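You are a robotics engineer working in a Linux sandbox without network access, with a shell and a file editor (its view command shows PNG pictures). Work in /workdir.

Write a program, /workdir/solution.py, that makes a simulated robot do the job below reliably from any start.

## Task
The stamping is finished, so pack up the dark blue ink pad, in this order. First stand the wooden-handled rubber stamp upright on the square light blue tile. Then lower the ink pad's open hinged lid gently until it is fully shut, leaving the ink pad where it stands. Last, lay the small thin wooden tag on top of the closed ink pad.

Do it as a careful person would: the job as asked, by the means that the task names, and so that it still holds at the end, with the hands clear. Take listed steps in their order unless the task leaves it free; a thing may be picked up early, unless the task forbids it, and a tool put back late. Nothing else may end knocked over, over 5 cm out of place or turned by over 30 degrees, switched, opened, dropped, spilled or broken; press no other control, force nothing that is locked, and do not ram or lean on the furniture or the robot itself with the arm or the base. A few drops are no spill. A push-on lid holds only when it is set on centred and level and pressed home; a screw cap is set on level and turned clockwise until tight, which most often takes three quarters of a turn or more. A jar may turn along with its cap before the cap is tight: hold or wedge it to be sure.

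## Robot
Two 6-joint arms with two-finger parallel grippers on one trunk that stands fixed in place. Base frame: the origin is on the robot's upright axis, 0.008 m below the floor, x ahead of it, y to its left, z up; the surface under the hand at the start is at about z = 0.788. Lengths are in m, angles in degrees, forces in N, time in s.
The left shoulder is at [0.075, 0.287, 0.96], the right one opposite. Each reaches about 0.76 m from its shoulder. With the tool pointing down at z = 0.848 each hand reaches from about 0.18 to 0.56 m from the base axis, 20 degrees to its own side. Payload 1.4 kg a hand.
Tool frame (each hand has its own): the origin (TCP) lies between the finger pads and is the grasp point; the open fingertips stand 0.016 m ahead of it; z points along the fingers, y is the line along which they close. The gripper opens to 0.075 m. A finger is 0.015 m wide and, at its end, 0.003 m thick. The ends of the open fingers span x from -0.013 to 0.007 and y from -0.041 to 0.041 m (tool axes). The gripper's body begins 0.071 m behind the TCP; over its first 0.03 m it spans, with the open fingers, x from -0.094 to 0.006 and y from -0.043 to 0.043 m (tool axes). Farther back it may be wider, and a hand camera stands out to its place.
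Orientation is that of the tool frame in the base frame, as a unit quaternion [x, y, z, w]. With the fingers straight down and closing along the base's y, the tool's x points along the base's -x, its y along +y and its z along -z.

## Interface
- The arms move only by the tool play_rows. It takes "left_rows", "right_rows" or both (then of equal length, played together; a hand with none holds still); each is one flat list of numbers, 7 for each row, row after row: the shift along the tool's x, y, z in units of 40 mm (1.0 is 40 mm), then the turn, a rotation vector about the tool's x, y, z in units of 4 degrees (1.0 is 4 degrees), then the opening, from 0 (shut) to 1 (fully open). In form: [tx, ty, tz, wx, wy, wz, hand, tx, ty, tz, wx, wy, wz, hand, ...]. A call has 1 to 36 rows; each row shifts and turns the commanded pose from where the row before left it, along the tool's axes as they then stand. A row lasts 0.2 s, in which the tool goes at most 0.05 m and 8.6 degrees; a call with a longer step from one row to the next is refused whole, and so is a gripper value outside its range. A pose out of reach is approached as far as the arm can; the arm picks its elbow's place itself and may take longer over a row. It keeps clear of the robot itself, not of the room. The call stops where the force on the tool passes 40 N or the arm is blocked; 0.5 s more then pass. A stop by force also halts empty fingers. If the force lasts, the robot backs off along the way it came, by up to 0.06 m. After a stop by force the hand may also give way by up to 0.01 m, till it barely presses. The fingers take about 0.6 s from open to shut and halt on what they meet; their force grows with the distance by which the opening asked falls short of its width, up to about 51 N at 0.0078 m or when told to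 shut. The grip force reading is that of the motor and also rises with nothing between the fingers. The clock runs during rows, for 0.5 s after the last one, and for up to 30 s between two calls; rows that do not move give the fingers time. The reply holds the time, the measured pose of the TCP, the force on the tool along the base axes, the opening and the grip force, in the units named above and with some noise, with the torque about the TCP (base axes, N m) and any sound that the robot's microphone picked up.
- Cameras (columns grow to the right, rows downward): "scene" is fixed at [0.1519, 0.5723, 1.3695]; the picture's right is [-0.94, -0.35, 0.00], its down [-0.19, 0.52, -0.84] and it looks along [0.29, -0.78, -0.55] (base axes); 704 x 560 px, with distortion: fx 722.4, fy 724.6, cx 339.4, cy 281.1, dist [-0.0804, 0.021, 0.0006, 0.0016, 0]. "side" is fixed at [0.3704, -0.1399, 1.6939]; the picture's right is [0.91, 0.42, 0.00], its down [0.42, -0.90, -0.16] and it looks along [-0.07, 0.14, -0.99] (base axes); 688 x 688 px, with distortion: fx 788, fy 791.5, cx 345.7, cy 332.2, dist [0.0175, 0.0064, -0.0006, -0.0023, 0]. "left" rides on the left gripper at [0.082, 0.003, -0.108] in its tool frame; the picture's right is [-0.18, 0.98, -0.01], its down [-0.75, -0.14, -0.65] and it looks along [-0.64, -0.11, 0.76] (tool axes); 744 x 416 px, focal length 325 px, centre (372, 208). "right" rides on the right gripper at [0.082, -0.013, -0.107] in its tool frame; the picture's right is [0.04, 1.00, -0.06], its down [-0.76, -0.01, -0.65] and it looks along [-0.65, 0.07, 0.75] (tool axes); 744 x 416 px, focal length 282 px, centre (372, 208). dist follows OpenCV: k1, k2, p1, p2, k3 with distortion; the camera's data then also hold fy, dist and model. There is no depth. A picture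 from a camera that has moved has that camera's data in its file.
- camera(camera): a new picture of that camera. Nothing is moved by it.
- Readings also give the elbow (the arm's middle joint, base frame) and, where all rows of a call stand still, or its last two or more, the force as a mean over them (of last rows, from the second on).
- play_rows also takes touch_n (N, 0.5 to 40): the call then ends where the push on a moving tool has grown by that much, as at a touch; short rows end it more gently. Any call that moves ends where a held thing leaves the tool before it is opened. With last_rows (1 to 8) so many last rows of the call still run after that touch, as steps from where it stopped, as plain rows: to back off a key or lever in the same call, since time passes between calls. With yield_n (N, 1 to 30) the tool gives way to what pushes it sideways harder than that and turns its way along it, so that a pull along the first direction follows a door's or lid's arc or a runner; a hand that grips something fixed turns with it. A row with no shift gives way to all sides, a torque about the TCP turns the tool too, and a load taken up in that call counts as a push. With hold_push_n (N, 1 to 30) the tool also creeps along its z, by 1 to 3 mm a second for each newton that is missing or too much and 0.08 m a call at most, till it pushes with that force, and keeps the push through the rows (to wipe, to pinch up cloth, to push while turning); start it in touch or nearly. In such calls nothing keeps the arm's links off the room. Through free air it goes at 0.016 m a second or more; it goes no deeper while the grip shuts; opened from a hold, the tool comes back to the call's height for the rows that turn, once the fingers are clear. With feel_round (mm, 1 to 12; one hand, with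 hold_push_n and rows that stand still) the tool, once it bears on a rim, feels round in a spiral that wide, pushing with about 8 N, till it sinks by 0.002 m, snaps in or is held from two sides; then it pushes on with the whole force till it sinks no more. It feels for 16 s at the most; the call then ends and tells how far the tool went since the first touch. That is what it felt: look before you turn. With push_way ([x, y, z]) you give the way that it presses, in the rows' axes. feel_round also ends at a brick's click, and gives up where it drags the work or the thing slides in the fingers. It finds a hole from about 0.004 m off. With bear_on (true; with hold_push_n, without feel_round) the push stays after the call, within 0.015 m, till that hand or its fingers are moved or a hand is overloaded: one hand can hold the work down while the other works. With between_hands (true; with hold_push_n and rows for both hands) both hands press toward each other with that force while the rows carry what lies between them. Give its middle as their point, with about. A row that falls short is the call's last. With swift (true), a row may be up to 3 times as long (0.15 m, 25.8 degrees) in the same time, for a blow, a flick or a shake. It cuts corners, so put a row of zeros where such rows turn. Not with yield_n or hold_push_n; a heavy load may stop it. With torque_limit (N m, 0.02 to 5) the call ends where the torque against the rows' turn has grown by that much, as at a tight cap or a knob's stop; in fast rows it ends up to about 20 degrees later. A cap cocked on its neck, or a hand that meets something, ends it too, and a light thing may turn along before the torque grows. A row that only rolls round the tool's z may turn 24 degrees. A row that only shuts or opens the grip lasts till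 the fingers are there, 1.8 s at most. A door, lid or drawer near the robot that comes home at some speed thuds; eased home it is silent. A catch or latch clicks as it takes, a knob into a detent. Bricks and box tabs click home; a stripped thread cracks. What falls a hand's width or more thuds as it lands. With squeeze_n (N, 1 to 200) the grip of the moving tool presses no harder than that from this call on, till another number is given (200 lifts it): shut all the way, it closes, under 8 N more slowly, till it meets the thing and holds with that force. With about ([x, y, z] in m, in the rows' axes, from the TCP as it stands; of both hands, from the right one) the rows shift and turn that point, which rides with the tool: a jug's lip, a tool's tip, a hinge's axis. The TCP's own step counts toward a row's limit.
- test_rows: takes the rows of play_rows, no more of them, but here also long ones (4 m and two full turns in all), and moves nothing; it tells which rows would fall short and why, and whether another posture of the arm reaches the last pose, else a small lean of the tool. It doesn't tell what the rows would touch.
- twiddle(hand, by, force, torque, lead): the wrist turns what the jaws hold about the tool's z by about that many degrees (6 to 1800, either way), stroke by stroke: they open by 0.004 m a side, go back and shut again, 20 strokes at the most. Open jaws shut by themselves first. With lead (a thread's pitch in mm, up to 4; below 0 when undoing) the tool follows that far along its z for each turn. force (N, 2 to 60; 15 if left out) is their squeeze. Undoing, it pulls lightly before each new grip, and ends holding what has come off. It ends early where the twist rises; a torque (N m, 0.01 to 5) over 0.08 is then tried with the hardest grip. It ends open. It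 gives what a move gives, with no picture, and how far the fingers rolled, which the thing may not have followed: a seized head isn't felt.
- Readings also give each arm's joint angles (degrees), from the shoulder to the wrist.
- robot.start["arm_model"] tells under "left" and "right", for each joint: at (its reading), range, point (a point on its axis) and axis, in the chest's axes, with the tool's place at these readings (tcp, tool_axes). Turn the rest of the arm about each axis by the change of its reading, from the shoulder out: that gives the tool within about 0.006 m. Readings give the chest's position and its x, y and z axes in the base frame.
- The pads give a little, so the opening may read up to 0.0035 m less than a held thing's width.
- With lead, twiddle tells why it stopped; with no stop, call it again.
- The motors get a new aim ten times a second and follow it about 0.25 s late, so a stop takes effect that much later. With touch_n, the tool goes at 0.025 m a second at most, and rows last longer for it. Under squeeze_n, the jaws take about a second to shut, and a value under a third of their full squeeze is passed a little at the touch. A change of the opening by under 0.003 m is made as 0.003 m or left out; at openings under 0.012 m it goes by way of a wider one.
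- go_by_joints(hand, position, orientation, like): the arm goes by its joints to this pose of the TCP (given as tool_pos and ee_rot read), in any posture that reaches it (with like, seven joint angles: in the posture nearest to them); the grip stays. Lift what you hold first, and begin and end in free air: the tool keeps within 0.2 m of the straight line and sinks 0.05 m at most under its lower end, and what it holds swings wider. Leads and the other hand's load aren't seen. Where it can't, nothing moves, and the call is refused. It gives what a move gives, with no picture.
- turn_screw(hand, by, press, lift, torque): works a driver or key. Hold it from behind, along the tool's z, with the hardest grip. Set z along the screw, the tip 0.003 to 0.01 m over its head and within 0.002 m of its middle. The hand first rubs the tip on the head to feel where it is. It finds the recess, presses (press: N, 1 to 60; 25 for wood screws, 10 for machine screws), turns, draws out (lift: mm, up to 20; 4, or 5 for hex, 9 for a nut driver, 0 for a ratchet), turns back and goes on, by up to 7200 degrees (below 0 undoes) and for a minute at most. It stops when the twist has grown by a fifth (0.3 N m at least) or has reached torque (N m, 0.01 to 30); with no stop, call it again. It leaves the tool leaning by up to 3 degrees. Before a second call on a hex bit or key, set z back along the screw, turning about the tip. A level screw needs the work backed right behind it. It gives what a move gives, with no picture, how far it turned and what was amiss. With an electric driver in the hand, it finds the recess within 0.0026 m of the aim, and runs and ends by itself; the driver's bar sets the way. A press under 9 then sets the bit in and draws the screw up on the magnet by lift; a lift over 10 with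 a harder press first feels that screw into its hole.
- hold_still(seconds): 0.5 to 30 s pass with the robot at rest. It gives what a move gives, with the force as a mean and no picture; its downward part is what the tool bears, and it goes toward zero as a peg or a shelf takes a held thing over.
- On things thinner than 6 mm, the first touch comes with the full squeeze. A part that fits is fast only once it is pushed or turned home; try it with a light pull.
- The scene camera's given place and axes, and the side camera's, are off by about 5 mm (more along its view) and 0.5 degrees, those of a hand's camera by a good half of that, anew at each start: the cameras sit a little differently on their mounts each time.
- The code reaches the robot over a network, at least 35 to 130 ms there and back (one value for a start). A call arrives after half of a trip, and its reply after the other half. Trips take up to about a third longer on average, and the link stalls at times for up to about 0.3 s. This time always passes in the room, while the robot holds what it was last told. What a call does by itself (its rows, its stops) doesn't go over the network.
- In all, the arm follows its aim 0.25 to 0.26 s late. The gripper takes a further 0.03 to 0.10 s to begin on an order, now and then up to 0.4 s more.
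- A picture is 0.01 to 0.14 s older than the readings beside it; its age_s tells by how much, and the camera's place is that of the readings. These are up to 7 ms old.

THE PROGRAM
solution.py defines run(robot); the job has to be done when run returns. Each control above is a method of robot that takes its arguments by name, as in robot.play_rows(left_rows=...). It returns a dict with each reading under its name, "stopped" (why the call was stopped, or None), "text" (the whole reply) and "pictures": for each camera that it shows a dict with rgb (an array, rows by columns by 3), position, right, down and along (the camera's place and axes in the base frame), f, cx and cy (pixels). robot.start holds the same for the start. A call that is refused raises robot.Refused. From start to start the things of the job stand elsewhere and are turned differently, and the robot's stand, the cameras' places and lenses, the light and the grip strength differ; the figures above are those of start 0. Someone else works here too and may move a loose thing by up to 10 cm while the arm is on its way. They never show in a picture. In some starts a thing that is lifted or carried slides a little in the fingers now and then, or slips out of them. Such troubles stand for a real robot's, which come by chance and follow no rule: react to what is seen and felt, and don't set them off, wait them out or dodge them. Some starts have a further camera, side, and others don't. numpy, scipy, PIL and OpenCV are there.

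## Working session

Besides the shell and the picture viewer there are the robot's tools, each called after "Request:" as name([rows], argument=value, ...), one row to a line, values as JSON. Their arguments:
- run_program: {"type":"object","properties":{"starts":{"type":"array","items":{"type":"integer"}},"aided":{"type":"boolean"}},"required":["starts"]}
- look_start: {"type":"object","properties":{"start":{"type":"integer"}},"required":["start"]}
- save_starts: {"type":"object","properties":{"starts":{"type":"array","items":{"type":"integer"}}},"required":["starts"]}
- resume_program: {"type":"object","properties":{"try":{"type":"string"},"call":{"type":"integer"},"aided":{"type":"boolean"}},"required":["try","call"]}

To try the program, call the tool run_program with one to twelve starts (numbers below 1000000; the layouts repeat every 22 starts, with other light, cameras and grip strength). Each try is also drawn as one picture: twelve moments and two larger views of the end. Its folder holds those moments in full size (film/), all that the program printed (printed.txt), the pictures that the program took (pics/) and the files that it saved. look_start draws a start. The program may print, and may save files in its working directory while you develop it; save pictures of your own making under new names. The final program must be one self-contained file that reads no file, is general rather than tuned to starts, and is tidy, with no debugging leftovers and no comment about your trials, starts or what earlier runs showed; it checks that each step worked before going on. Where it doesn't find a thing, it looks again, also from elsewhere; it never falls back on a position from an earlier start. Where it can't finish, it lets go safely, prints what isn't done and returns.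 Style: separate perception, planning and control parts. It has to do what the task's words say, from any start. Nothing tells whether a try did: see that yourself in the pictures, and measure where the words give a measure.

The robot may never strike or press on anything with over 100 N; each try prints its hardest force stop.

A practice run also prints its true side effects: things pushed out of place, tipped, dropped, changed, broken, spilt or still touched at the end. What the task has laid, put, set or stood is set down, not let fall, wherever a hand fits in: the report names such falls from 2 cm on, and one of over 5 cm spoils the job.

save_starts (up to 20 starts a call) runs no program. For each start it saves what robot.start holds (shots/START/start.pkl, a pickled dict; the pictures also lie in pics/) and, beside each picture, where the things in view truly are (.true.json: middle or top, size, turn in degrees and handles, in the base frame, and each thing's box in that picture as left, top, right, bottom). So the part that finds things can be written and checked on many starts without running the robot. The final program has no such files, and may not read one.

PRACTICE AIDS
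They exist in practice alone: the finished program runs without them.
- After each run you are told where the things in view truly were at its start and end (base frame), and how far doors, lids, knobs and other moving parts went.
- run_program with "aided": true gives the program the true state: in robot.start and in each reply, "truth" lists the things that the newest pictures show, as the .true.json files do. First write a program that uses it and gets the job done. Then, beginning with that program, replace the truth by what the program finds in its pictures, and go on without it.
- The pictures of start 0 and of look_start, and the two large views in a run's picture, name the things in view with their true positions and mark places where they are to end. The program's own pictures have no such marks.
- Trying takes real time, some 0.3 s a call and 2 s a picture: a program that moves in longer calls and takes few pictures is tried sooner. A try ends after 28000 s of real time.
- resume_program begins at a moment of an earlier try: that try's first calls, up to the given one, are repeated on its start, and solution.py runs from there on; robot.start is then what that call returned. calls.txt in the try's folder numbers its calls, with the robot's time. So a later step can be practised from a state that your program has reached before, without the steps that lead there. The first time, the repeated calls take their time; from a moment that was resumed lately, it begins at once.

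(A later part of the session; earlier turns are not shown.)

```bash
cd /workdir && python3 s2.py start7 2 | tail -9 | cut -c1-400
```

```text
t 101.0 #27 l 4 [675.9 45.2 808.2] F [-2.6 1.2 19.9] gap 0.0 
t 102.8 #28 l 4 [687.9 42.5 827.1] F [-10.3 4.7 3.4] gap 0.0 stopped in row 4 (left hand): the arm was blocked (hand on something outside); the commanded pose is now the measured one 
t 106.0 #31 l 5 [663.9 52.4 871.5] F [3.3 -0.9 -0.4] gap 0.0 miss [-0.7 0.2 -4.1 0.1 0.5 -0.1] 
t 107.5 #32 l 5 [663.5 52.7 934.6] F [-10.4 4.7 -2.8] gap 0.0 miss [-0.3 0.3 -3.9 0.1 0.1 -0.1] 
t 108.9 #33 r 4 [309.7 -330.5 1013.8] F [-0.1 1.2 -1.9] gap 74.9 miss [-0.3 -0.5 0.5 0.2 -0. -0.2] 
t 110.3 #34 l 4 [667.3 52.8 944.8] F [-3.9 1.5 0. ] gap 0.0 miss [1. 1.1 6.3 -0.3 -0.6 -0.1] look left (244 242 0.1) True [-0.4 -1. 0.3 0. -0. -0.1] 
t 112.6 #36 l 5 [665.7 51.9 887.1] F [1.9 -1.6 0.8] gap 0.0 miss [-0.7 0.2 2.9 0.1 0.1 0.1] look left (196 176 0.09) True [0.2 0.5 0.4 -0. -0. 0.1] 
t 115.0 #38 l 7 [665. 51.9 855. ] F [0.7 -0.7 0. ] gap 0.0 miss [-1.3 0.2 0.8 0.1 0.2 -0.2] look left (209 196 0.11) True [-0.1 0.2 -0.6 -0. 0.1 -0. ] 
t 119.4 #41 l 16 [682. 45.4 822.6] F [0.3 0.4 2.2] gap 0.0 miss [0.9 -0.3 2.5 -0.2 -0.3 -0.1]
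```

```bash
cd /workdir && ls src && wc -l src/*.py && cat src/p0_geom.py src/p0c_dbg.py src/p7_arm.py
```

```text
p0_geom.py
p0b_chain.py
p0c_dbg.py
p1_view.py
p2_shapes.py
p2b_find.py
p3_hand.py
p4_scene.py
p5_plan.py
p6_lid.py
p7_arm.py
p8_job.py
   92 src/p0_geom.py
  141 src/p0b_chain.py
   24 src/p0c_dbg.py
  205 src/p1_view.py
  317 src/p2_shapes.py
  103 src/p2b_find.py
   85 src/p3_hand.py
  120 src/p4_scene.py
  206 src/p5_plan.py
  158 src/p6_lid.py
  186 src/p7_arm.py
  295 src/p8_job.py
 1932 total
from dataclasses import dataclass
from itertools import product

import cv2
import numpy as np
from scipy.ndimage import gaussian_filter, gaussian_filter1d, maximum_filter1d
from scipy.spatial import ConvexHull, cKDTree
from scipy.spatial.transform import Rotation

# =============================================================================
# Geometry
# =============================================================================

UP = np.array([0.0, 0.0, 1.0])
HANDS = ("left", "right")


def unit(v):
    return v / np.maximum(np.linalg.norm(v, axis=-1, keepdims=True), 1e-12)


def turn(rotvec):
    """Rotation matrix of a rotation vector in radians."""
    return cv2.Rodrigues(np.asarray(rotvec, float))[0]


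def turn_of(matrix):
    return Rotation.from_matrix(matrix).as_rotvec()


def about(axis, degrees):
    return turn(np.eye(3)["xyz".index(axis)] * np.radians(degrees))


def wrap(degrees, period=360.0):
    return (degrees + period / 2) % period - period / 2


def ramp(x, zero, one):
    return np.clip((x - zero) / (one - zero), 0, 1)


def heading(v):
    return float(np.degrees(np.arctan2(v[1], v[0])))


class Pose:
    """A rigid frame: origin p and axes as the columns of R."""

    def __init__(self, p=(0, 0, 0), R=None):
        self.p = np.array(p, float)
        self.R = np.eye(3) if R is None else np.array(R, float)

    def __matmul__(self, other):
        if isinstance(other, Pose):
            return Pose(self.p + self.R @ other.p, self.R @ other.R)
        return np.asarray(other, float) @ self.R.T + self.p

    def inv(self):
        return Pose(-self.R.T @ self.p, self.R.T)

    def shifted(self, by):
        return Pose(self.p + by, self.R)

    def nudged(self, six):
        """Shifted by six[:3] and turned about its own origin by six[3:]."""
        return Pose(self.p + six[:3], turn(six[3:6]) @ self.R)

    def minus(self, other):
        return np.r_[self.p - other.p, turn_of(self.R @ other.R.T)]


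def between(first, last, step=0.03, degrees=7.0):
    """Poses in even steps along the straight way from first (left out) to last."""
    six = last.minus(first)
    count = int(np.ceil(max(np.linalg.norm(six[:3]) / step, np.degrees(np.linalg.norm(six[3:])) / degrees, 1)))
    return [first.nudged(six * k / count) for k in range(1, count + 1)]


def aimed(yaw, tilt, roll=0.0):
    """Tool axes: fingers down, leant by tilt toward the heading yaw, then rolled about themselves."""
    return about("z", yaw) @ about("y", 180 - tilt) @ about("z", roll)


def robust_fit(misfit, x, scale, trust=1.0, rounds=6):
    """Gauss-Newton steps that discount misfits beyond scale; x counts in units of its prior doubt."""
    for _ in range(rounds):
        r = misfit(x)
        slope = np.column_stack([(misfit(x + e * 1e-3) - r) / 1e-3 for e in np.eye(len(x))])
        weighted = slope.T * (trust / (scale ** 2 + r ** 2))
        x = x - np.linalg.solve(weighted @ slope + np.eye(len(x)), weighted @ r + x)
    return x
np.set_printoptions(precision=1, suppress=True, linewidth=220)  #DBG
def dbg(*a):  #DBG
    with open('dbg.txt', 'a') as f: print(*a, file=f)  #DBG
class Stop(Exception): pass  #DBG
NCALL = [0]; STOP = 1; WAIT = 0; DROP = ("side",)  #DBG
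def dbg_move(arm, n, options):  #DBG
    r = arm.reply  #DBG
    ex = [l[:150] for l in r['text'].split('\n') if not l.startswith(('t:', 'left_', 'right_', 'left joints', 'right joints', 'chest', 'stops so'))]  #DBG
    dbg(' t', r['t'], '#%d' % NCALL[0], arm.side[0], n, arm.pose.p * 1e3, 'lag', np.degrees(arm.chain.inverse(arm.command)[0] - arm.angles), 'F', arm.value('force'), 'gap %.1f' % (arm.gap * 1e3), options or '', *ex)  #DBG
def dbg_truth(r):  #DBG
    dbg('  TRUE', *['%s %s %s|' % (t['name'].split()[-1], t['centre'], (t.get('yaw'), t.get('tilt')) if 'now' not in t else t['now']) for t in r.get('truth', []) if t['name'] in ('rubber stamp', 'ink pad', 'ink pad lid', 'wooden tag', 'drip tile')])  #DBG
class Recorder:  #DBG
    def __init__(s, robot, drop=()):  #DBG
        s.r = robot; s.Refused = robot.Refused; s.log = []; s.start = dict(robot.start)  #DBG
        if not s.start.get('pictures') or len(s.start['pictures']) < 3: s.start['pictures'] = {k: robot.camera(camera=k)['pictures'][k] for k in ('scene', 'left', 'right')}  #DBG
        s.start['pictures'] = {k: v for k, v in s.start['pictures'].items() if k not in drop}; s.keep('start', robot.start)  #DBG
    def keep(s, n, r):  #DBG
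        import pickle  #DBG
        r = dict(r); r['pictures'] = {k: {a: b for a, b in v.items() if a != 'rgb'} for k, v in (r.get('pictures') or {}).items()}  #DBG
        with open('log.pkl', 'ab') as f: pickle.dump((n, r), f)  #DBG
    def __getattr__(s, n):  #DBG
        def call(**k):  #DBG
            r = getattr(s.r, n)(**k); NCALL[0] += 1; s.keep(n, r); return r  #DBG
        return call  #DBG
# =============================================================================
# Control: the arms
# =============================================================================


class Arm:
    """Moves one tool along true poses, making up for reading errors and the joints' friction."""

    STIFFNESS = np.array([80, 80, 80, 10, 10, 10])

    def __init__(self, robot, side):
        self.robot, self.side, self.reply = robot, side, robot.start
        self.sign = 1 if side == "left" else -1
        chest = Pose(robot.start["chest position"], np.transpose(robot.start["chest axes"]))
        self.chain = Chain(robot.start["arm_model"][side], chest)
        self.error = ReadingError(self.chain)
        self.command = self.read
        self.pressing = None
        self.push = np.zeros(3)
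        self.opening = 1.0
        self.squeeze = 200.0
        self.lag = np.radians([(-0.27, -1.1, -0.45, -0.3, -0.3, -0.35), (0.27, 0.8, 0.45, 0.3, 0.3, 0.35)])

    def value(self, name):
        return np.array(self.reply[f"{self.side}_{name}"], float)

    @property
    def angles(self):
        return np.radians(self.value("joint angles"))[Chain.USED]

    @property
    def read(self):
        return Pose(self.value("tool_pos"), Rotation.from_quat(self.value("ee_rot")).as_matrix())

    @property
    def pose(self):
        return self.error.true(self.angles)

    @property
    def gap(self):
        return float(self.value("finger_gap"))

    def bearing(self, point):
        """The heading from this arm's shoulder to the point."""
        return heading(point - self.chain.points[0])

    def room(self, pose):
        return self.error.angles(pose)[1]

    def wind_up(self, angles, push):
        """By how much the joints' commands have to lead so that the fingertips push with this force (N)."""
        return self.chain.torques(angles, self.chain.forward(angles) @ (0, 0, TIP), push) / self.STIFFNESS

    def led(self, poses, contact):
        """Commands for true poses, each joint led by the lag it has shown that way; also the last angles and runs."""
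        path = [self.angles if self.pressing is None else self.pressing]
        for pose in poses:
            wanted, room = self.error.angles(pose)
            if room < -0.006:
                raise Setback(f"the {self.side} arm cannot reach there")
            path.append(self.chain.within(wanted))
        rest = self.lag.mean(0)
        lead = np.clip(self.chain.inverse(self.command)[0] - path[0] - self.wind_up(path[0], self.push), *self.lag)
        commands, run = [], np.zeros(6)
        for before, wanted in zip(path, path[1:]):
            change = wanted - before
            run = np.where(run * change < 0, 0, run) + change
            aim = rest + (self.lag[1] - rest) * np.clip(run / np.radians(0.15), -1, 1)
            lead = lead + 0.7 * (aim - lead)
            commands.append(wanted + lead + self.wind_up(wanted, self.push))
        if not contact:
            commands.append(path[-1] + rest)
        return [self.chain.forward(self.chain.within(q)) for q in commands], path[-1], run

    def follow(self, poses, gaps=None, **options):
        follow({self: poses}, gaps, **options)

    def line(self, *goals, **options):
        line({self: goals}, **options)

    def settle(self, goal, tolerance=0.0015):
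        settle({self: goal}, tolerance)

    def travel(self, goal, **options):
        travel({self: goal}, **options)

    def touch(self, pose):
        """Come down lightly on what the fingertips meet in this pose."""
        self.line(pose.shifted(UP * 0.006), pose.shifted(-UP * 0.002), step=0.003, contact=True)

    def lift_off(self, pose):
        bear({self: np.zeros(3)})
        self.line(pose.shifted(UP * 0.006), backed(pose, 0.03, 0.02), step=0.005)

    def grip(self, gap, squeeze=None, rows=1):
        """Set the fingers, spreading the change over so many rows."""
        self.squeeze = squeeze or self.squeeze
        gaps = np.linspace(self.gap, gap, rows + 1)[1:]
        play({self: [self.command] * (rows + 1)}, np.r_[gaps, gap])


def play(commands, gaps=None, **options):
    """Send each arm's commanded poses as rows, in step with each other."""
    arms, steps = list(commands), []
    last = [arm.command for arm in arms]
    for index, goals in enumerate(zip(*commands.values())):
        count = max(len(between(a, b, 0.045, 8.0)) for a, b in zip(last, goals))
        opening = None if gaps is None else float(np.clip(gaps[min(index, len(gaps) - 1)] / FULL_GAP, 0, 1))
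        steps += [([a.nudged(b.minus(a) * k / count) for a, b in zip(last, goals)], opening) for k in range(1, count + 1)]
        last = goals
    for first in range(0, len(steps), 36):
        rows, ways = {}, {}
        for index, arm in enumerate(arms):
            numbers, way = [], [arm.command]
            for poses, opening in steps[first:first + 36]:
                arm.opening = arm.opening if opening is None else opening
                step = way[-1].inv() @ poses[index]
                numbers += [*step.p / 0.04, *np.degrees(turn_of(step.R)) / 4, arm.opening]
                way.append(poses[index])
            rows[f"{arm.side}_rows"], ways[arm] = [float(v) for v in numbers], way
        reply = arms[0].robot.play_rows(**rows, squeeze_n=min(arm.squeeze for arm in arms), **options)
        stopped, short = reply["stopped"], "short by" in reply["text"]
        for arm, way in ways.items():
            arm.reply, arm.command = reply, way[-1]
            dbg_move(arm, len(way) - 1, options)  #DBG
            if stopped or short:
                fine = [way[0]] + [p for a, b in zip(way, way[1:]) for p in between(a, b, 0.001, 0.5)]
                read = arm.read
                nearest = min(fine, key=lambda p: np.linalg.norm(p.minus(read) * np.repeat((1, 0.03), 3)))
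                arm.command = nearest if stopped else read
        if stopped or short:
            for arm in arms:
                arm.pressing = None
            raise Setback(f"a move was cut short: {stopped or 'out of reach'}")


def follow(poses, gaps=None, contact=False, **options):
    """Take each arm through its true poses, one row each; in contact the joints stay loaded at the end."""
    plans = {arm: arm.led(way, contact) for arm, way in poses.items()}
    play({arm: plan[0] for arm, plan in plans.items()}, gaps, **options)
    for arm, (_, wanted, run) in plans.items():
        arm.pressing = wanted if contact else None
        if not contact:
            arm.lag += 0.35 * np.clip(wanted - arm.angles, -0.005, 0.005) * (np.outer((-1, 1), run) > np.radians(0.5))
            arm.lag.sort(axis=0)
        dbg('   miss', arm.pose.minus(poses[arm][-1]) * np.repeat((1000, 57.3), 3), np.degrees(arm.angles - wanted), np.sign(run))  #DBG


def bear(pushes):
    """Raise or ease the force with which each arm's fingertips bear on what they touch."""
    commands = {}
    for arm, push in pushes.items():
        before, change = arm.chain.inverse(arm.command)[0], arm.wind_up(arm.pressing, push - arm.push)
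        commands[arm] = [arm.chain.forward(arm.chain.within(before + change * share)) for share in (0.25, 0.5, 0.75, 1)]
        arm.push = push
    play(commands)


def line(goals, step=0.02, **options):
    """Take each arm straight through its goals, at most step (m) in a row, easing off at the last."""
    ways = {}
    for arm, stations in goals.items():
        ends = [arm.pose if arm.pressing is None else arm.error.true(arm.pressing), *stations]
        way = ends[:1] + [p for a, b in zip(ends, ends[1:]) for p in between(a, b, step, min(7.0, step * 500))]
        last = way[-1].minus(way[-2])
        ways[arm] = way[1:-1] + [way[-2].nudged(last * share) for share in (0.55, 0.87, 1.0)]
    rows = max(len(way) for way in ways.values())
    follow({arm: way + way[-1:] * (rows - len(way)) for arm, way in ways.items()}, **options)


def settle(goals, tolerance=0.0015):
    """Creep up on the goals until the tools are there."""
    for _ in range(2):
        off = {arm: [goal] for arm, goal in goals.items() if np.linalg.norm(arm.pose.p - goal.p) > tolerance}
        if off:
            line(off, step=0.004)
    if max(np.linalg.norm(arm.pose.p - goal.p) for arm, goal in goals.items()) > 0.007:
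        raise Setback("a hand did not get to its place")


def travel(goals, **options):
    """Swing each arm by its joints to its goal, through free air."""
    ends = {arm: (arm.angles, arm.chain.within(arm.error.angles(goal)[0])) for arm, goal in goals.items()}
    rows = 2 + int(1.4 * max(len(between(arm.pose, goal, 0.04, 8.0)) for arm, goal in goals.items()))
    shares = (1 - np.cos(np.linspace(0, np.pi, rows + 1)[1:])) / 2
    follow({arm: [arm.error.true(a + (b - a) * s) for s in shares] for arm, (a, b) in ends.items()}, **options)
```

```bash
cd /workdir && cat src/p8_job.py
```

```text
# =============================================================================
# Control: the job
# =============================================================================


class Job:
    """Looks at the table, does the first step that is not done, and looks again."""

    ROUNDS = 16

    def __init__(self, robot):
        self.robot = robot
        self.arms = [Arm(robot, side) for side in HANDS]
        self.scene = Scene(robot, self.arms)
        self.unseen = set(Scene.KINDS)
        self.latched = self.raised_before = False

    def run(self):
        for _ in range(self.ROUNDS):
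            if self.attempt(self.survey):
                if not self.undone():
                    print("The stamp stands on the tile, the ink pad is shut and the tag lies on it.")
                    return
                self.attempt(self.undone()[0][1])
            self.attempt(self.withdraw)
        self.attempt(self.survey)
        for task, _ in self.undone():
            print(f"Not done: {task}.")

    def attempt(self, step):
        dbg('====', step.__name__)  #DBG
        try:
            step()
        except (Setback, self.robot.Refused) as trouble:
            print(f"Setback: {trouble}")
            dbg('SETBACK', trouble)  #DBG
            return False
        return True

    def undone(self):
        shut = Pad not in self.unseen and self.latched and self.scene[Pad].lid < 6
        steps = (("stand the stamp on the tile", self.stand_stamp, self.rests_on(Stamp, Tile, 0.016)),
                 ("shut the ink pad", self.shut_lid, shut),
                 ("lay the tag on the ink pad", self.lay_tag, self.rests_on(Tag, Pad, 0.016)))
        return [(task, step) for task, step, done in steps if not done]

    def rests_on(self, kind, bearer, tolerance):
        if self.unseen & {kind, bearer}:
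            return False
        thing = self.scene[kind]
        return thing.lean < 10 and np.linalg.norm(thing.foot - seat_on(self.scene[bearer]).p) < tolerance

    def need(self, *kinds):
        for kind in self.unseen.intersection(kinds):
            raise Setback(f"the {kind.name} is not to be seen")

    # ----- looking and getting about

    def survey(self):
        """Find all things, from more and more places until none is missing; the first time from all places."""
        scene, views = self.scene, []
        for station in LOOKOUTS:
            travel({arm: lookout(arm, scene.z, station) for arm in self.arms}, gaps=[FULL_GAP])
            dbg_truth(self.arms[0].reply)  #DBG
            fixed = station in (LOOKOUTS[0], LOOKOUTS[-1])
            if scene.references:
                views += scene.look(self.arms, fixed)
            else:
                views += [scene.shoot(name) for name in (HANDS if views else (*scene.fixed, *HANDS))]
                if station != LOOKOUTS[-1]:
                    continue
                scene.calibrate(views)
                views = scene.references
            self.unseen = {kind for kind in Scene.KINDS if not scene.find(kind, views)}
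            if station == LOOKOUTS[-1]:
                scene.map_clutter(views)
            if not self.unseen:
                return

    def approach(self, waiting, gaps):
        """Bring hands down from above to where they wait; a hand without work stands aside."""
        z = self.scene.z
        idle = {arm: lookout(arm, z, LOOKOUTS[-1]) for arm in self.arms if arm not in waiting}
        if idle:
            travel(idle)
        for arm, gap in zip(waiting, gaps):
            arm.opening = gap / FULL_GAP
        travel({arm: overhead(pose, z) for arm, pose in waiting.items()})
        self.scene.look(waiting, fixed=False)
        travel({arm: pose.shifted(UP * 0.03) for arm, pose in waiting.items()})
        views = self.scene.look(waiting, fixed=False)
        line({arm: [pose] for arm, pose in waiting.items()}, step=0.01)
        return views + self.scene.look(waiting)

    def recheck(self, kind, views):
        """The thing as the views show it, provided it has stayed in its place."""
        before = self.scene[kind]
        if not self.scene.refit(kind, views) or np.linalg.norm(self.scene[kind].foot - before.foot) > 0.008:
            raise Setback(f"the {kind.name} is no longer where it was")
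        return self.scene[kind]

    def withdraw(self):
        """Draw low hands back and lift them clear."""
        for arm in self.arms:
            arm.pressing, arm.push, arm.squeeze = None, np.zeros(3), 200.0
            if arm.pose.p[2] < self.scene.z + 0.12:
                arm.travel(backed(arm.pose, 0.025, 0.025))
                arm.travel(overhead(arm.pose, self.scene.z))

    # ----- the stamp and the tag

    def stand_stamp(self):
        self.transfer(Stamp, Tile, 2 * Stamp.KNOB_RADIUS, 0.0)

    def lay_tag(self):
        self.transfer(Tag, Pad, Tag.WIDTH, 0.004)

    def transfer(self, kind, bearer, width, bearing_down):
        """Move a thing onto its bearer or, where one grip cannot do that, to a spot from which it can."""
        self.need(kind, bearer)
        scene = self.scene
        grips = feasible_grips(scene, self.arms, kind)
        plan = plan_transfer(scene, kind, grips, goals_on(scene[bearer]), bearer)
        plan = plan or plan_transfer(scene, kind, grips, goals_between(scene, self.arms, kind, scene[bearer]), None)
        if plan is None:
            raise Setback(f"no hand can take the {kind.name}")
        self.pick_up(kind, plan, width, bearing_down)
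        try:
            self.carry(kind, plan, width)
        finally:
            self.set_down(kind, plan, width)

    def pick_up(self, kind, plan, width, bearing_down):
        arm, grip, scene = plan.arm, plan.grip, self.scene
        thing = self.recheck(kind, self.approach({arm: backed(scene[kind].pose @ grip.hold, *grip.standoff)}, [grip.gap]))
        tool = thing.pose @ grip.hold
        near = backed(tool, *np.multiply(grip.standoff, 0.25))
        arm.line(near, step=0.008)
        arm.settle(near)
        thing = self.recheck(kind, scene.look([arm]))
        tool = thing.pose @ grip.hold
        arm.line(tool, tool.shifted(-UP * bearing_down), step=0.003, contact=bearing_down > 0)
        if not bearing_down:
            arm.settle(tool)
        dbg_truth(arm.reply)  #DBG
        arm.grip(width + 0.004, rows=2)
        arm.grip(0.0, squeeze=15.0)
        dbg_truth(arm.reply)  #DBG
        grip.hold = thing.pose.inv() @ arm.pose if not bearing_down else grip.hold

    def holds(self, arm, width):
        return abs(arm.gap - width + 0.001) < 0.006

    def carry(self, kind, plan, width):
        """Bring the held thing to just above its goal, following the bearer if that is moved."""
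        arm, grip, scene = plan.arm, plan.grip, self.scene
        tool = scene[kind].pose @ grip.hold
        if self.holds(arm, width):
            arm.line(tool.shifted(grip.away * 0.2 + UP * 0.005), tool.shifted(grip.away + UP * 0.011), step=0.004)
        for _ in range(5):
            if not self.holds(arm, width):
                raise Setback(f"the {kind.name} is not in the hand")
            way, _ = carry_way(Space(scene, kind), scene[kind], arm.pose @ grip.hold.inv(), plan.goal, plan.bow)
            arm.follow([pose @ grip.hold for pose in way])
            dbg_truth(arm.reply)  #DBG
            views = scene.look(self.arms)
            scene[kind].put(arm.pose @ grip.hold.inv())
            if scene.refit(kind, views, held_at=arm.pose.p):
                grip.hold = scene[kind].pose.inv() @ arm.pose
            if plan.bearer is None:
                return
            if not scene.find(plan.bearer, views):
                raise Setback(f"the {plan.bearer.name} is no longer to be seen")
            seat = seat_on(scene[plan.bearer]).p
            if np.linalg.norm(seat - plan.goal.p) < 0.008:
                plan.goal = Pose(seat, plan.goal.R)
                return
            grip.away = np.zeros(3)
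            anew = plan_transfer(scene, kind, [(0.0, arm, grip)], goals_on(scene[plan.bearer]), plan.bearer)
            if anew is None:
                break
            plan.goal, plan.bow = anew.goal, anew.bow
        raise Setback(f"the {plan.bearer.name} has been moved")

    def set_down(self, kind, plan, width):
        """Lower what the hand holds onto its goal, or else onto what lies beneath it, and let go."""
        arm, grip, scene = plan.arm, plan.grip, self.scene
        if self.holds(arm, width):
            here, goal = arm.pose @ grip.hold.inv(), plan.goal
            if np.linalg.norm((here.p - goal.p)[:2]) > 0.025:
                goal = Pose((*here.p[:2], scene.ground(kind, here.p)), here.R)
            tool = goal @ grip.hold
            arm.line(tool.shifted(UP * 0.008), step=0.004)
            arm.line(tool.shifted(-UP * 0.0015), step=0.002, contact=True)
            dbg_truth(arm.reply)  #DBG
            scene[kind].put(goal)
            arm.grip(width + 0.016, rows=4)
            dbg_truth(arm.reply)  #DBG
            arm.line(backed(tool, *grip.standoff), step=0.006)

    # ----- the lid

    def shut_lid(self):
        self.need(Pad)
        self.latched = False
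        lid = self.scene[Pad].lid
        if lid > 115:
            self.raise_lid()
        elif lid > 12:
            self.lower_lid()
        else:
            self.press_lid()

    def raise_lid(self):
        """Swing the flat lid up to where it stands by itself."""
        pad = self.scene[Pad]
        clasps, press = plan_raising(self.scene, self.arms, steadied=self.raised_before)
        hands = clasps + [press] * bool(press)
        pad = self.recheck(Pad, self.approach({hand.arm: hand.waiting(pad) for hand in hands}, [hand.gap for hand in hands]))
        beside = {c.arm: c.pose(pad, pad.lid, 0.006).shifted(UP * 0.004) for c in clasps}
        line({arm: [pose] for arm, pose in beside.items()}, step=0.004)
        settle(beside)
        self.raised_before = True
        if press:
            press.arm.touch(press.pose(pad))
            bear({press.arm: -UP * STEADYING_PUSH})
        line({c.arm: [c.pose(pad, pad.lid, clear).shifted(-UP * 0.003) for clear in (0.006, 0.0)] for c in clasps}, step=0.003, contact=True)
        bear({c.arm: c.inward(pad) * (SINGLE_PUSH if press else PAIRED_PUSH) for c in clasps})
        dbg_truth(clasps[0].arm.reply)  #DBG
        if STOP: self.scene.shoot(clasps[0].arm.side)  #DBG
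        trim = {c.arm: np.zeros(3) for c in clasps}
        for angles in np.linspace(pad.lid, UPRIGHT, 41)[1:].reshape(-1, 4):
            follow({c.arm: [c.pose(pad, lid).shifted(trim[c.arm]) for lid in angles] for c in clasps}, contact=True)
            for c in clasps:
                miss, inward = c.pose(pad, angles[-1]).p - c.arm.pose.p, c.inward(pad)
                trim[c.arm] = np.clip(trim[c.arm] + 0.6 * (miss - inward * (miss @ inward)), -0.008, 0.008)
                dbg('trim', angles[-1].round(), trim[c.arm] * 1e3, miss * 1e3)  #DBG
            dbg_truth(clasps[0].arm.reply)  #DBG
            if STOP and angles[-1] > 125: self.scene.shoot(clasps[0].arm.side)  #DBG
        bear({c.arm: np.zeros(3) for c in clasps})
        dbg_truth(clasps[0].arm.reply)  #DBG
        line({c.arm: [c.pose(pad, UPRIGHT, 0.012).shifted(trim[c.arm] / 2)] for c in clasps}, step=0.003)
        if press:
            press.arm.lift_off(press.pose(pad))
        dbg_truth(hands[-1].arm.reply)  #DBG
        pad.lid = UPRIGHT
        if STOP: raise Stop  #DBG

    def lower_lid(self):
        """Tip the standing lid over and bear it down on a finger until it lies on its catch."""
        scene = self.scene
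        pad, fork = scene[Pad], plan_fork(scene, self.arms)
        arm = fork.arm
        pad = self.recheck(Pad, self.approach({arm: fork.waiting(pad)}, [fork.place(pad, pad.lid)[1]]))
        arm.line(fork.place(pad, pad.lid)[0], step=0.008)
        dbg_truth(arm.reply)  #DBG
        stages = [pad.lid] + [lid for lid in (70, 58, 35, 20, 10, ON_CATCH) if lid < pad.lid]
        for first, last in zip(stages, stages[1:]):
            if last in (70, 35, 10):
                scene.look([arm], fixed=False)
            poses, gaps = zip(*[fork.place(pad, lid) for lid in np.linspace(first, last, 9)[1:]])
            arm.follow(poses, gaps, contact=True)
            dbg(last); dbg_truth(arm.reply)  #DBG
        back = -pad.pose.R[:, 0]
        arm.line(poses[-1].shifted(back * 0.006), step=0.001)
        dbg_truth(arm.reply)  #DBG
        arm.line(poses[-1].shifted(back * 0.02 + UP * 0.008), step=0.004)
        pad.lid = ON_CATCH

    def press_lid(self):
        """Press the lid home, harder by small steps until its catch takes."""
        scene = self.scene
        press = plan_press(scene, self.arms)
        arm = press.arm
        pad = self.recheck(Pad, self.approach({arm: press.waiting(scene[Pad])}, [press.gap]))
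        arm.touch(press.pose(pad))
        for force in (2, 4, 6, 8, 11, 14, 17, 21, 25, 29, 33):
            if "click" in arm.reply["text"]:
                break
            bear({arm: -UP * force})
            dbg(force); dbg_truth(arm.reply)  #DBG
        clicked = "click" in arm.reply["text"]
        arm.lift_off(press.pose(pad))
        dbg_truth(arm.reply)  #DBG
        pad.lid = 0.0 if clicked else pad.lid
        self.latched = self.recheck(Pad, scene.look([arm])).lid < (2.8 if clicked else 1.5)


def run(robot):
    robot = Recorder(robot, DROP)  #DBG
    if STOP:  #DBG
        try: return Job(robot).run()  #DBG
        except Stop: return  #DBG
    Job(robot).run()
    for _ in range(WAIT): dbg_truth(robot.hold_still(seconds=10))  #DBG
```

```bash
cd /workdir && cat src/p4_scene.py src/p5_plan.py
```

```text
# =============================================================================
# Perception: what is known of the scene
# =============================================================================


class Setback(Exception):
    """A step did not work; the job looks again and decides how to go on."""


class Scene:
    """The table, the cameras tied to it, and the things on it."""

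    KINDS = (Pad, Tile, Stamp, Tag)

    def __init__(self, robot, arms):
        self.robot, self.arms = robot, {arm.side: arm for arm in arms}
        pictures = robot.start["pictures"]
        self.z = 0.788
        self.fixed = {name: View(name, pictures[name]).given for name in ("scene", "side") if name in pictures}
        self.mounts = {arm.side: arm.read.inv() @ View(arm.side, pictures[arm.side]).given for arm in arms}
        self.references = []
        self.things = {}
        self.table = self.clutter = None

    def __getitem__(self, kind):
        if kind not in self.things:
            raise Setback(f"the {kind.name} is not to be seen")
        return self.things[kind]

    def others(self, *kinds):
        return [thing for kind, thing in self.things.items() if kind not in kinds]

    def shoot(self, name):
        view = View(name, self.robot.camera(camera=name)["pictures"][name])
        if name in HANDS:
            arm = self.arms[name]
            view.pivot, view.angles = arm.read.p, arm.angles
            view.given, view.pose = arm.read @ self.mounts[name], arm.pose @ self.mounts[name]
        else:
            view.pose = self.fixed[name]
        for arm in self.arms.values():
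            hide_arm(view, arm)
        view.balance(self.z)
        return view

    def calibrate(self, views):
        """Tie all cameras to the table; the first view is the scene camera's, and the hands are open in all."""
        reference, others = views[0], views[1:]
        for side in HANDS:
            own = [v for v in others if v.name == side]
            mount = fit_mount(own, self.mounts[side], self.arms[side].gap)
            for view in own:
                view.pose = view.given = view.given @ self.mounts[side].inv() @ mount
            self.mounts[side] = mount
        for view in others:
            view.matches = register([reference], view, self.z, (0.015, 0.08))
        tied = [v for v in others if v.matches]
        if not set(HANDS) <= {v.name for v in tied}:
            raise Setback("the cameras do not agree on the table top")
        self.z = level_world(reference, tied, self.z)
        self.references = sorted([reference] + tied, key=lambda v: v.name in HANDS)
        self.table = Table(np.vstack([v.matches[0] for v in tied]))
        for view in self.references:
            if view.name in HANDS:
                self.learn_from(view)
            else:
                self.fixed[view.name] = view.pose
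        dbg('calibrated', self.z, [v.name for v in tied])  #DBG

    def learn_from(self, view):
        self.arms[view.name].error.learn(view.angles, view.pose @ self.mounts[view.name].inv())

    def look(self, arms, fixed=True):
        """New views; that of a hand also tells where the hand truly is."""
        views = [self.shoot(name) for name in self.fixed if fixed]
        for arm in arms:
            view = self.shoot(arm.side)
            before = arm.pose  #DBG
            view.matches = (register(self.references, view, self.z, (0.004, 0.015))
                            or register(self.references, view, self.z, (0.015, 0.05)))
            if view.matches:
                self.learn_from(view)
                views.append(view)
            dbg('look', arm.side, getattr(view, 'dbg', [0])[-1], view.matches is not None, arm.pose.minus(before) * np.repeat((1000, 57.3), 3))  #DBG
        return views

    def ground(self, kind, point):
        """The height of what would bear a thing of this kind at the point."""
        pad, tile = self.things.get(Pad), self.things.get(Tile)
        if kind in (Stamp, Tag) and pad and pad.covers(point, Pad.DEPTH, Pad.WIDTH):
            return self.z + (Pad.TOP if pad.lid < 20 else Pad.FELT) * pad.size
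        if kind in (Stamp, Tag) and tile and tile.covers(point, Tile.SIDE, Tile.SIDE):
            return self.z + Tile.THICK * tile.size
        return self.z

    def refit(self, kind, views, held_at=None):
        """Whether the views show the thing about where it is thought to be; if so its place is brought up to date."""
        if kind not in self.things:
            return False
        freedom = np.array(kind.RESTING if held_at is None else kind.HELD, float)
        freedom[Thing.SIZE] = 0.003
        found = confirmed(self.things[kind], views, self.others(kind), freedom, held_at)
        dbg('refit', kind.name, found and (found.pose.minus(self.things[kind].pose) * np.repeat((1000, 57.3), 3), 's%.2f c%.2f lid %.1f' % (found.support, found.colour, np.degrees(found.state[7]))))  #DBG
        self.things[kind] = found or self.things[kind]
        return found is not None

    def find(self, kind, views):
        """Whether the views show the thing anywhere."""
        if self.refit(kind, views):
            return True
        bearers = self.others(Stamp, Tag) if kind in (Stamp, Tag) else []
        hints = [bearer.pose @ (x, 0, 0) for bearer in bearers for x in (0.018, -0.018)]
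        found = search(kind, views, self.others(kind), lambda point: self.ground(kind, point), hints)
        dbg('search', kind.name, found and (found.foot * 1e3, np.degrees(found.state[[3, 4, 5, 7]]), 's%.2f c%.2f size %.3f' % (found.support, found.colour, found.size)))  #DBG
        if found:
            self.things[kind] = found
        return found is not None

    def map_clutter(self, views):
        self.clutter = find_clutter(views, self.others(), self.table, self.z)
# =============================================================================
# Planning: weighing ways to hold the hand
# =============================================================================

HAND_SKIN = np.vstack([Solid(piece).surface(0.011) for piece in hand_pieces(0.002)])
FINGER_SIDE = np.sign(HAND_SKIN[:, 1:2]) * (HAND_SKIN[:, 2:] > -0.059) * (0, 1, 0)


def skin(gap):
    return HAND_SKIN + FINGER_SIDE * gap / 2


def fingertips(gap):
    return np.array([(x, side * (gap / 2 + y), TIP) for x in TIP_X for side in (-1, 1) for y in (0, 0.003)])


def strain(arm, poses):
    """The cost of working near the arm's limits; inf beyond them."""
    room = min(arm.room(pose) for pose in poses)
    return 2.0 * ramp(room, 0.03, 0.0) ** 3 if room > 0 else np.inf


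class Space:
    """What a hand has to keep clear of, leaving out the kinds of thing it is to touch."""

    def __init__(self, scene, *but, also=()):
        self.z = scene.z
        known = np.vstack([np.zeros((1, 3)), *also] + [thing.surface() for thing in scene.others(*but)])
        rough = np.vstack([np.zeros((1, 3)), scene.clutter])
        self.trees = [(cKDTree(known), 5.0), (cKDTree(rough), 1.5)]
        self.points = np.vstack([known, rough])
        self.plan_view = cKDTree(self.points[:, :2])

    def crowding(self, poses, gap):
        worst = 0.0
        for pose in poses:
            hand = pose @ skin(gap)
            height = hand[HAND_SKIN[:, 2] < -0.02, 2].min() - self.z
            if height < 0.002 or hand[:, 2].min() < self.z - 0.004:
                return np.inf
            cost = 3.0 * ramp(height, 0.016, 0.002) ** 2
            for tree, weight in self.trees:
                clear = tree.query(hand, distance_upper_bound=0.025)[0]
                cost += weight * (ramp(clear.min(), 0.025, 0.004) ** 2 + (clear < 0.008).sum() / 25)
            worst = max(worst, cost)
        return worst

    def top_near(self, point, radius):
        return self.points[self.plan_view.query_ball_point(point[:2], radius), 2].max(initial=self.z)


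def cheapest(options, further):
    """Of (cost, option) pairs, the lowest cost with the option's further cost added, and that option."""
    best = (np.inf, None)
    for cost, option in sorted(options, key=lambda pair: pair[0]):
        if cost >= best[0]:
            break
        best = min(best, (cost + further(option), option), key=lambda pair: pair[0])
    return best


def backed(pose, back, up):
    return pose.shifted(UP * up - pose.R[:, 2] * back)


def overhead(pose, z):
    """The pose raised until the whole hand is above all that stands on the table."""
    return pose.shifted(UP * max(0.0, z + 0.13 - (pose @ HAND_SKIN)[:, 2].min()))


def tips_at(point, R):
    """The tool pose that sets the lowest part of the fingertips on the point."""
    tips = fingertips(0.0) @ R.T
    return Pose(point - tips[tips[:, 2] < tips[:, 2].min() + 0.0003].mean(0), R)


LOOKOUTS = ((0.26, 0.10, 0.24, 0), (0.35, 0.15, 0.22, 12), (0.46, 0.11, 0.22, 0), (0.31, 0.33, 0.22, 25))


def lookout(arm, z, station):
    """The pose for a station (ahead, aside, height, turn inward), looking down as steeply as the wrist can."""
    x, y, height, inward = station
    poses = [Pose((x, arm.sign * y, z + height), aimed(-arm.sign * inward, tilt)) for tilt in range(0, 45, 3)]
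    return max(poses, key=lambda pose: min(arm.room(pose), 0.006))


# =============================================================================
# Planning: moving the stamp and the tag
# =============================================================================


@dataclass
class Grip:
    """The tool's pose in the thing's frame, the opening, how far back and up it waits, and the way to draw the thing free."""

    hold: Pose
    gap: float
    standoff: tuple
    away: np.ndarray


def stamp_grips(scene, arm):
    """Grips on the knob with their costs; beside a raised lid the fingers close along it."""
    stamp, pad = scene[Stamp], scene.things.get(Pad)
    knob = stamp.pose @ (UP * Stamp.KNOB * stamp.size)

    def grip(point, R, gap=0.055, away=np.zeros(3)):
        return Grip(stamp.pose.inv() @ Pose(point, R), gap, (0.05, 0.005), away)

    if stamp.lean > 45:
        axis = heading(stamp.pose.R[:, 2])
        return [(abs(abs(tilt) - 35) / 100, grip(tips_at(np.r_[knob[:2], scene.z + 0.002], R).p + R[:, 2] * (0.008, 0.008, 0), R))
                for yaw in (0, 180) for tilt in range(-55, 56, 10) for R in [aimed(axis + yaw, tilt)]]
    if pad and 20 < pad.lid < 130 and pad.covers(knob, Pad.DEPTH + 0.02, Pad.WIDTH):
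        back = -pad.pose.R[:, 0]
        return [((yaw / 10) ** 2 + (tilt - 54) / 50, grip(knob + back * 0.003, aimed(pad.yaw + yaw, tilt), 0.05 - abs(yaw) / 2000, back * 0.045))
                for yaw in range(-15, 16, 5) for tilt in (54, 58, 62, 66, 70)]
    return [(abs(yaw) / 200 + abs(tilt - 35) / 100, grip(knob, aimed(arm.bearing(knob) + yaw, tilt)))
            for yaw in range(-40, 41, 20) for tilt in (15, 25, 35, 45, 54, 60, 65, 70)]


def tag_grips(scene, arm):
    """Grips across the tag's width with the fingertips down on what bears it."""
    gap = Tag.WIDTH * scene[Tag].size + 0.018
    return [(abs(tilt - 10) / 100 + 0.3 * (tilt < 0) + (off / 0.025) ** 2,
             Grip(tips_at(about("z", yaw) @ (-off, 0, 0), aimed(yaw, tilt)), gap, (0.015, 0.04), np.zeros(3)))
            for yaw in (0, 180) for tilt in (-40, -20, 0, 10, 20, 30, 38, 45, 51) for off in (0, 0.01, 0.02)]


def carry_way(space, thing, start, goal, bow):
    """Poses of a held thing from start to just above its goal, bowed sideways and as low as what lies beneath allows."""
    corners = thing.pose.inv() @ np.vstack(thing.corners())
    middle = (corners.min(0) + corners.max(0)) / 2
    side = cross(UP, unit(goal.p - start.p))
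    way = between(start, goal, 0.012, 5.0)
    way = [pose.shifted(side * bow * np.sin(np.pi * (k + 1) / len(way))) for k, pose in enumerate(way)]
    radii = [np.linalg.norm((pose @ corners - pose @ middle)[:, :2], axis=1).max() + 0.012 for pose in way]
    floors = maximum_filter1d([space.top_near(pose @ middle, radius) for pose, radius in zip(way, radii)], 3)
    return [pose.shifted(UP * (floor + 0.011 - (pose @ corners)[:, 2].min())) for pose, floor in zip(way, floors)], floors.max()


def seat_on(bearer):
    """The frame in the middle of the tile's or the shut pad's top."""
    return bearer.pose.shifted(UP * bearer.size * (Pad.TOP if isinstance(bearer, Pad) else Tile.THICK))


def goals_on(bearer):
    """Poses for a thing on the bearer with their costs; on the pad, lengthwise is best."""
    lengthwise = 0.5 * isinstance(bearer, Pad)
    return [(lengthwise * abs(wrap(yaw - 90, 180)) / 90, seat_on(bearer) @ Pose(R=about("z", yaw))) for yaw in range(0, 360, 15)]


def goals_between(scene, arms, kind, bearer):
    """Free spots on the table near both arms, with the thing turned to suit the arm that is nearer to the bearer."""
    space = Space(scene, kind)
    taker = min(arms, key=lambda arm: np.linalg.norm(bearer.foot - arm.chain.points[0]))
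    spots = [spot for spot in level_grid((0.3, -0.2), (0.65, 0.21), scene.z, 0.025).reshape(-1, 3)
             if scene.table.depth(spot) > 0.06 and space.top_near(spot, 0.065) <= scene.z
             and np.linalg.norm(spot - scene[kind].foot) > 0.03]
    spots.sort(key=lambda spot: max(np.linalg.norm(spot - arm.chain.points[0]) for arm in arms))
    return [(0.02 * rank, Pose(spot, about("z", taker.bearing(spot) + yaw))) for rank, spot in enumerate(spots[:8]) for yaw in (0, 180)]


@dataclass
class Transfer:
    arm: object
    grip: Grip
    goal: Pose
    bow: float
    bearer: type


def plan_transfer(scene, kind, grips, goals, bearer):
    """The best of these (cost, arm, grip) and (cost, goal) choices; None if the arms can do none."""
    thing, around, at_goal = scene[kind], Space(scene, kind), Space(scene, kind, bearer)
    options = []
    for (grip_cost, arm, grip), (goal_cost, goal) in product(grips, goals):
        tool = goal @ grip.hold
        cost = grip_cost + goal_cost + strain(arm, [tool]) + 0.1 * np.linalg.norm(goal.minus(thing.pose)[3:])
        if np.isfinite(cost):
            cost += at_goal.crowding([tool, backed(tool, *grip.standoff)], grip.gap)
            options += [(cost + abs(bow), Transfer(arm, grip, goal, bow, bearer)) for bow in (0, 0.04, -0.04, 0.09, -0.09)]

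    def carrying(plan):
        way, floor = carry_way(around, thing, thing.pose.shifted(plan.grip.away), plan.goal, plan.bow)
        tools = [pose @ plan.grip.hold for pose in way[::-2]]
        cost = 0.3 * strain(plan.arm, tools) + 30 * max(0.0, floor - scene.z - 0.025)
        return cost + 0.5 * at_goal.crowding(tools, plan.grip.gap - 0.018) if np.isfinite(cost) else cost

    cost, plan = cheapest(options, carrying)
    dbg('transfer', kind.name, '%.2f' % cost, plan and (plan.arm.side, plan.grip.hold.p * 1e3, 'tilt %.0f hd %.0f->%.0f' % (np.degrees(np.arccos(-plan.grip.hold.R[2, 2])), heading((thing.pose @ plan.grip.hold).R[:, 1]) - 90, heading((plan.goal @ plan.grip.hold).R[:, 1]) - 90), plan.goal.p * 1e3, plan.bow, 'room %.0f %.0f' % (plan.arm.room(thing.pose @ plan.grip.hold) * 1e3, plan.arm.room(plan.goal @ plan.grip.hold) * 1e3)))  #DBG
    return plan


def feasible_grips(scene, arms, kind):
    """(cost, arm, grip) for each way in which an arm can take the thing where it lies."""
    thing, found = scene[kind], []
    spaces = [Space(scene, kind), Space(scene, kind, Pad)]
    for arm in arms:
        for cost, grip in (stamp_grips if kind is Stamp else tag_grips)(scene, arm):
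            tool = thing.pose @ grip.hold
            poses = [tool, backed(tool, *grip.standoff)]
            cost += strain(arm, poses)
            if np.isfinite(cost):
                found.append((cost + spaces[bool(grip.away.any())].crowding(poses, grip.gap), arm, grip))
    return [choice for choice in found if np.isfinite(choice[0])]
```

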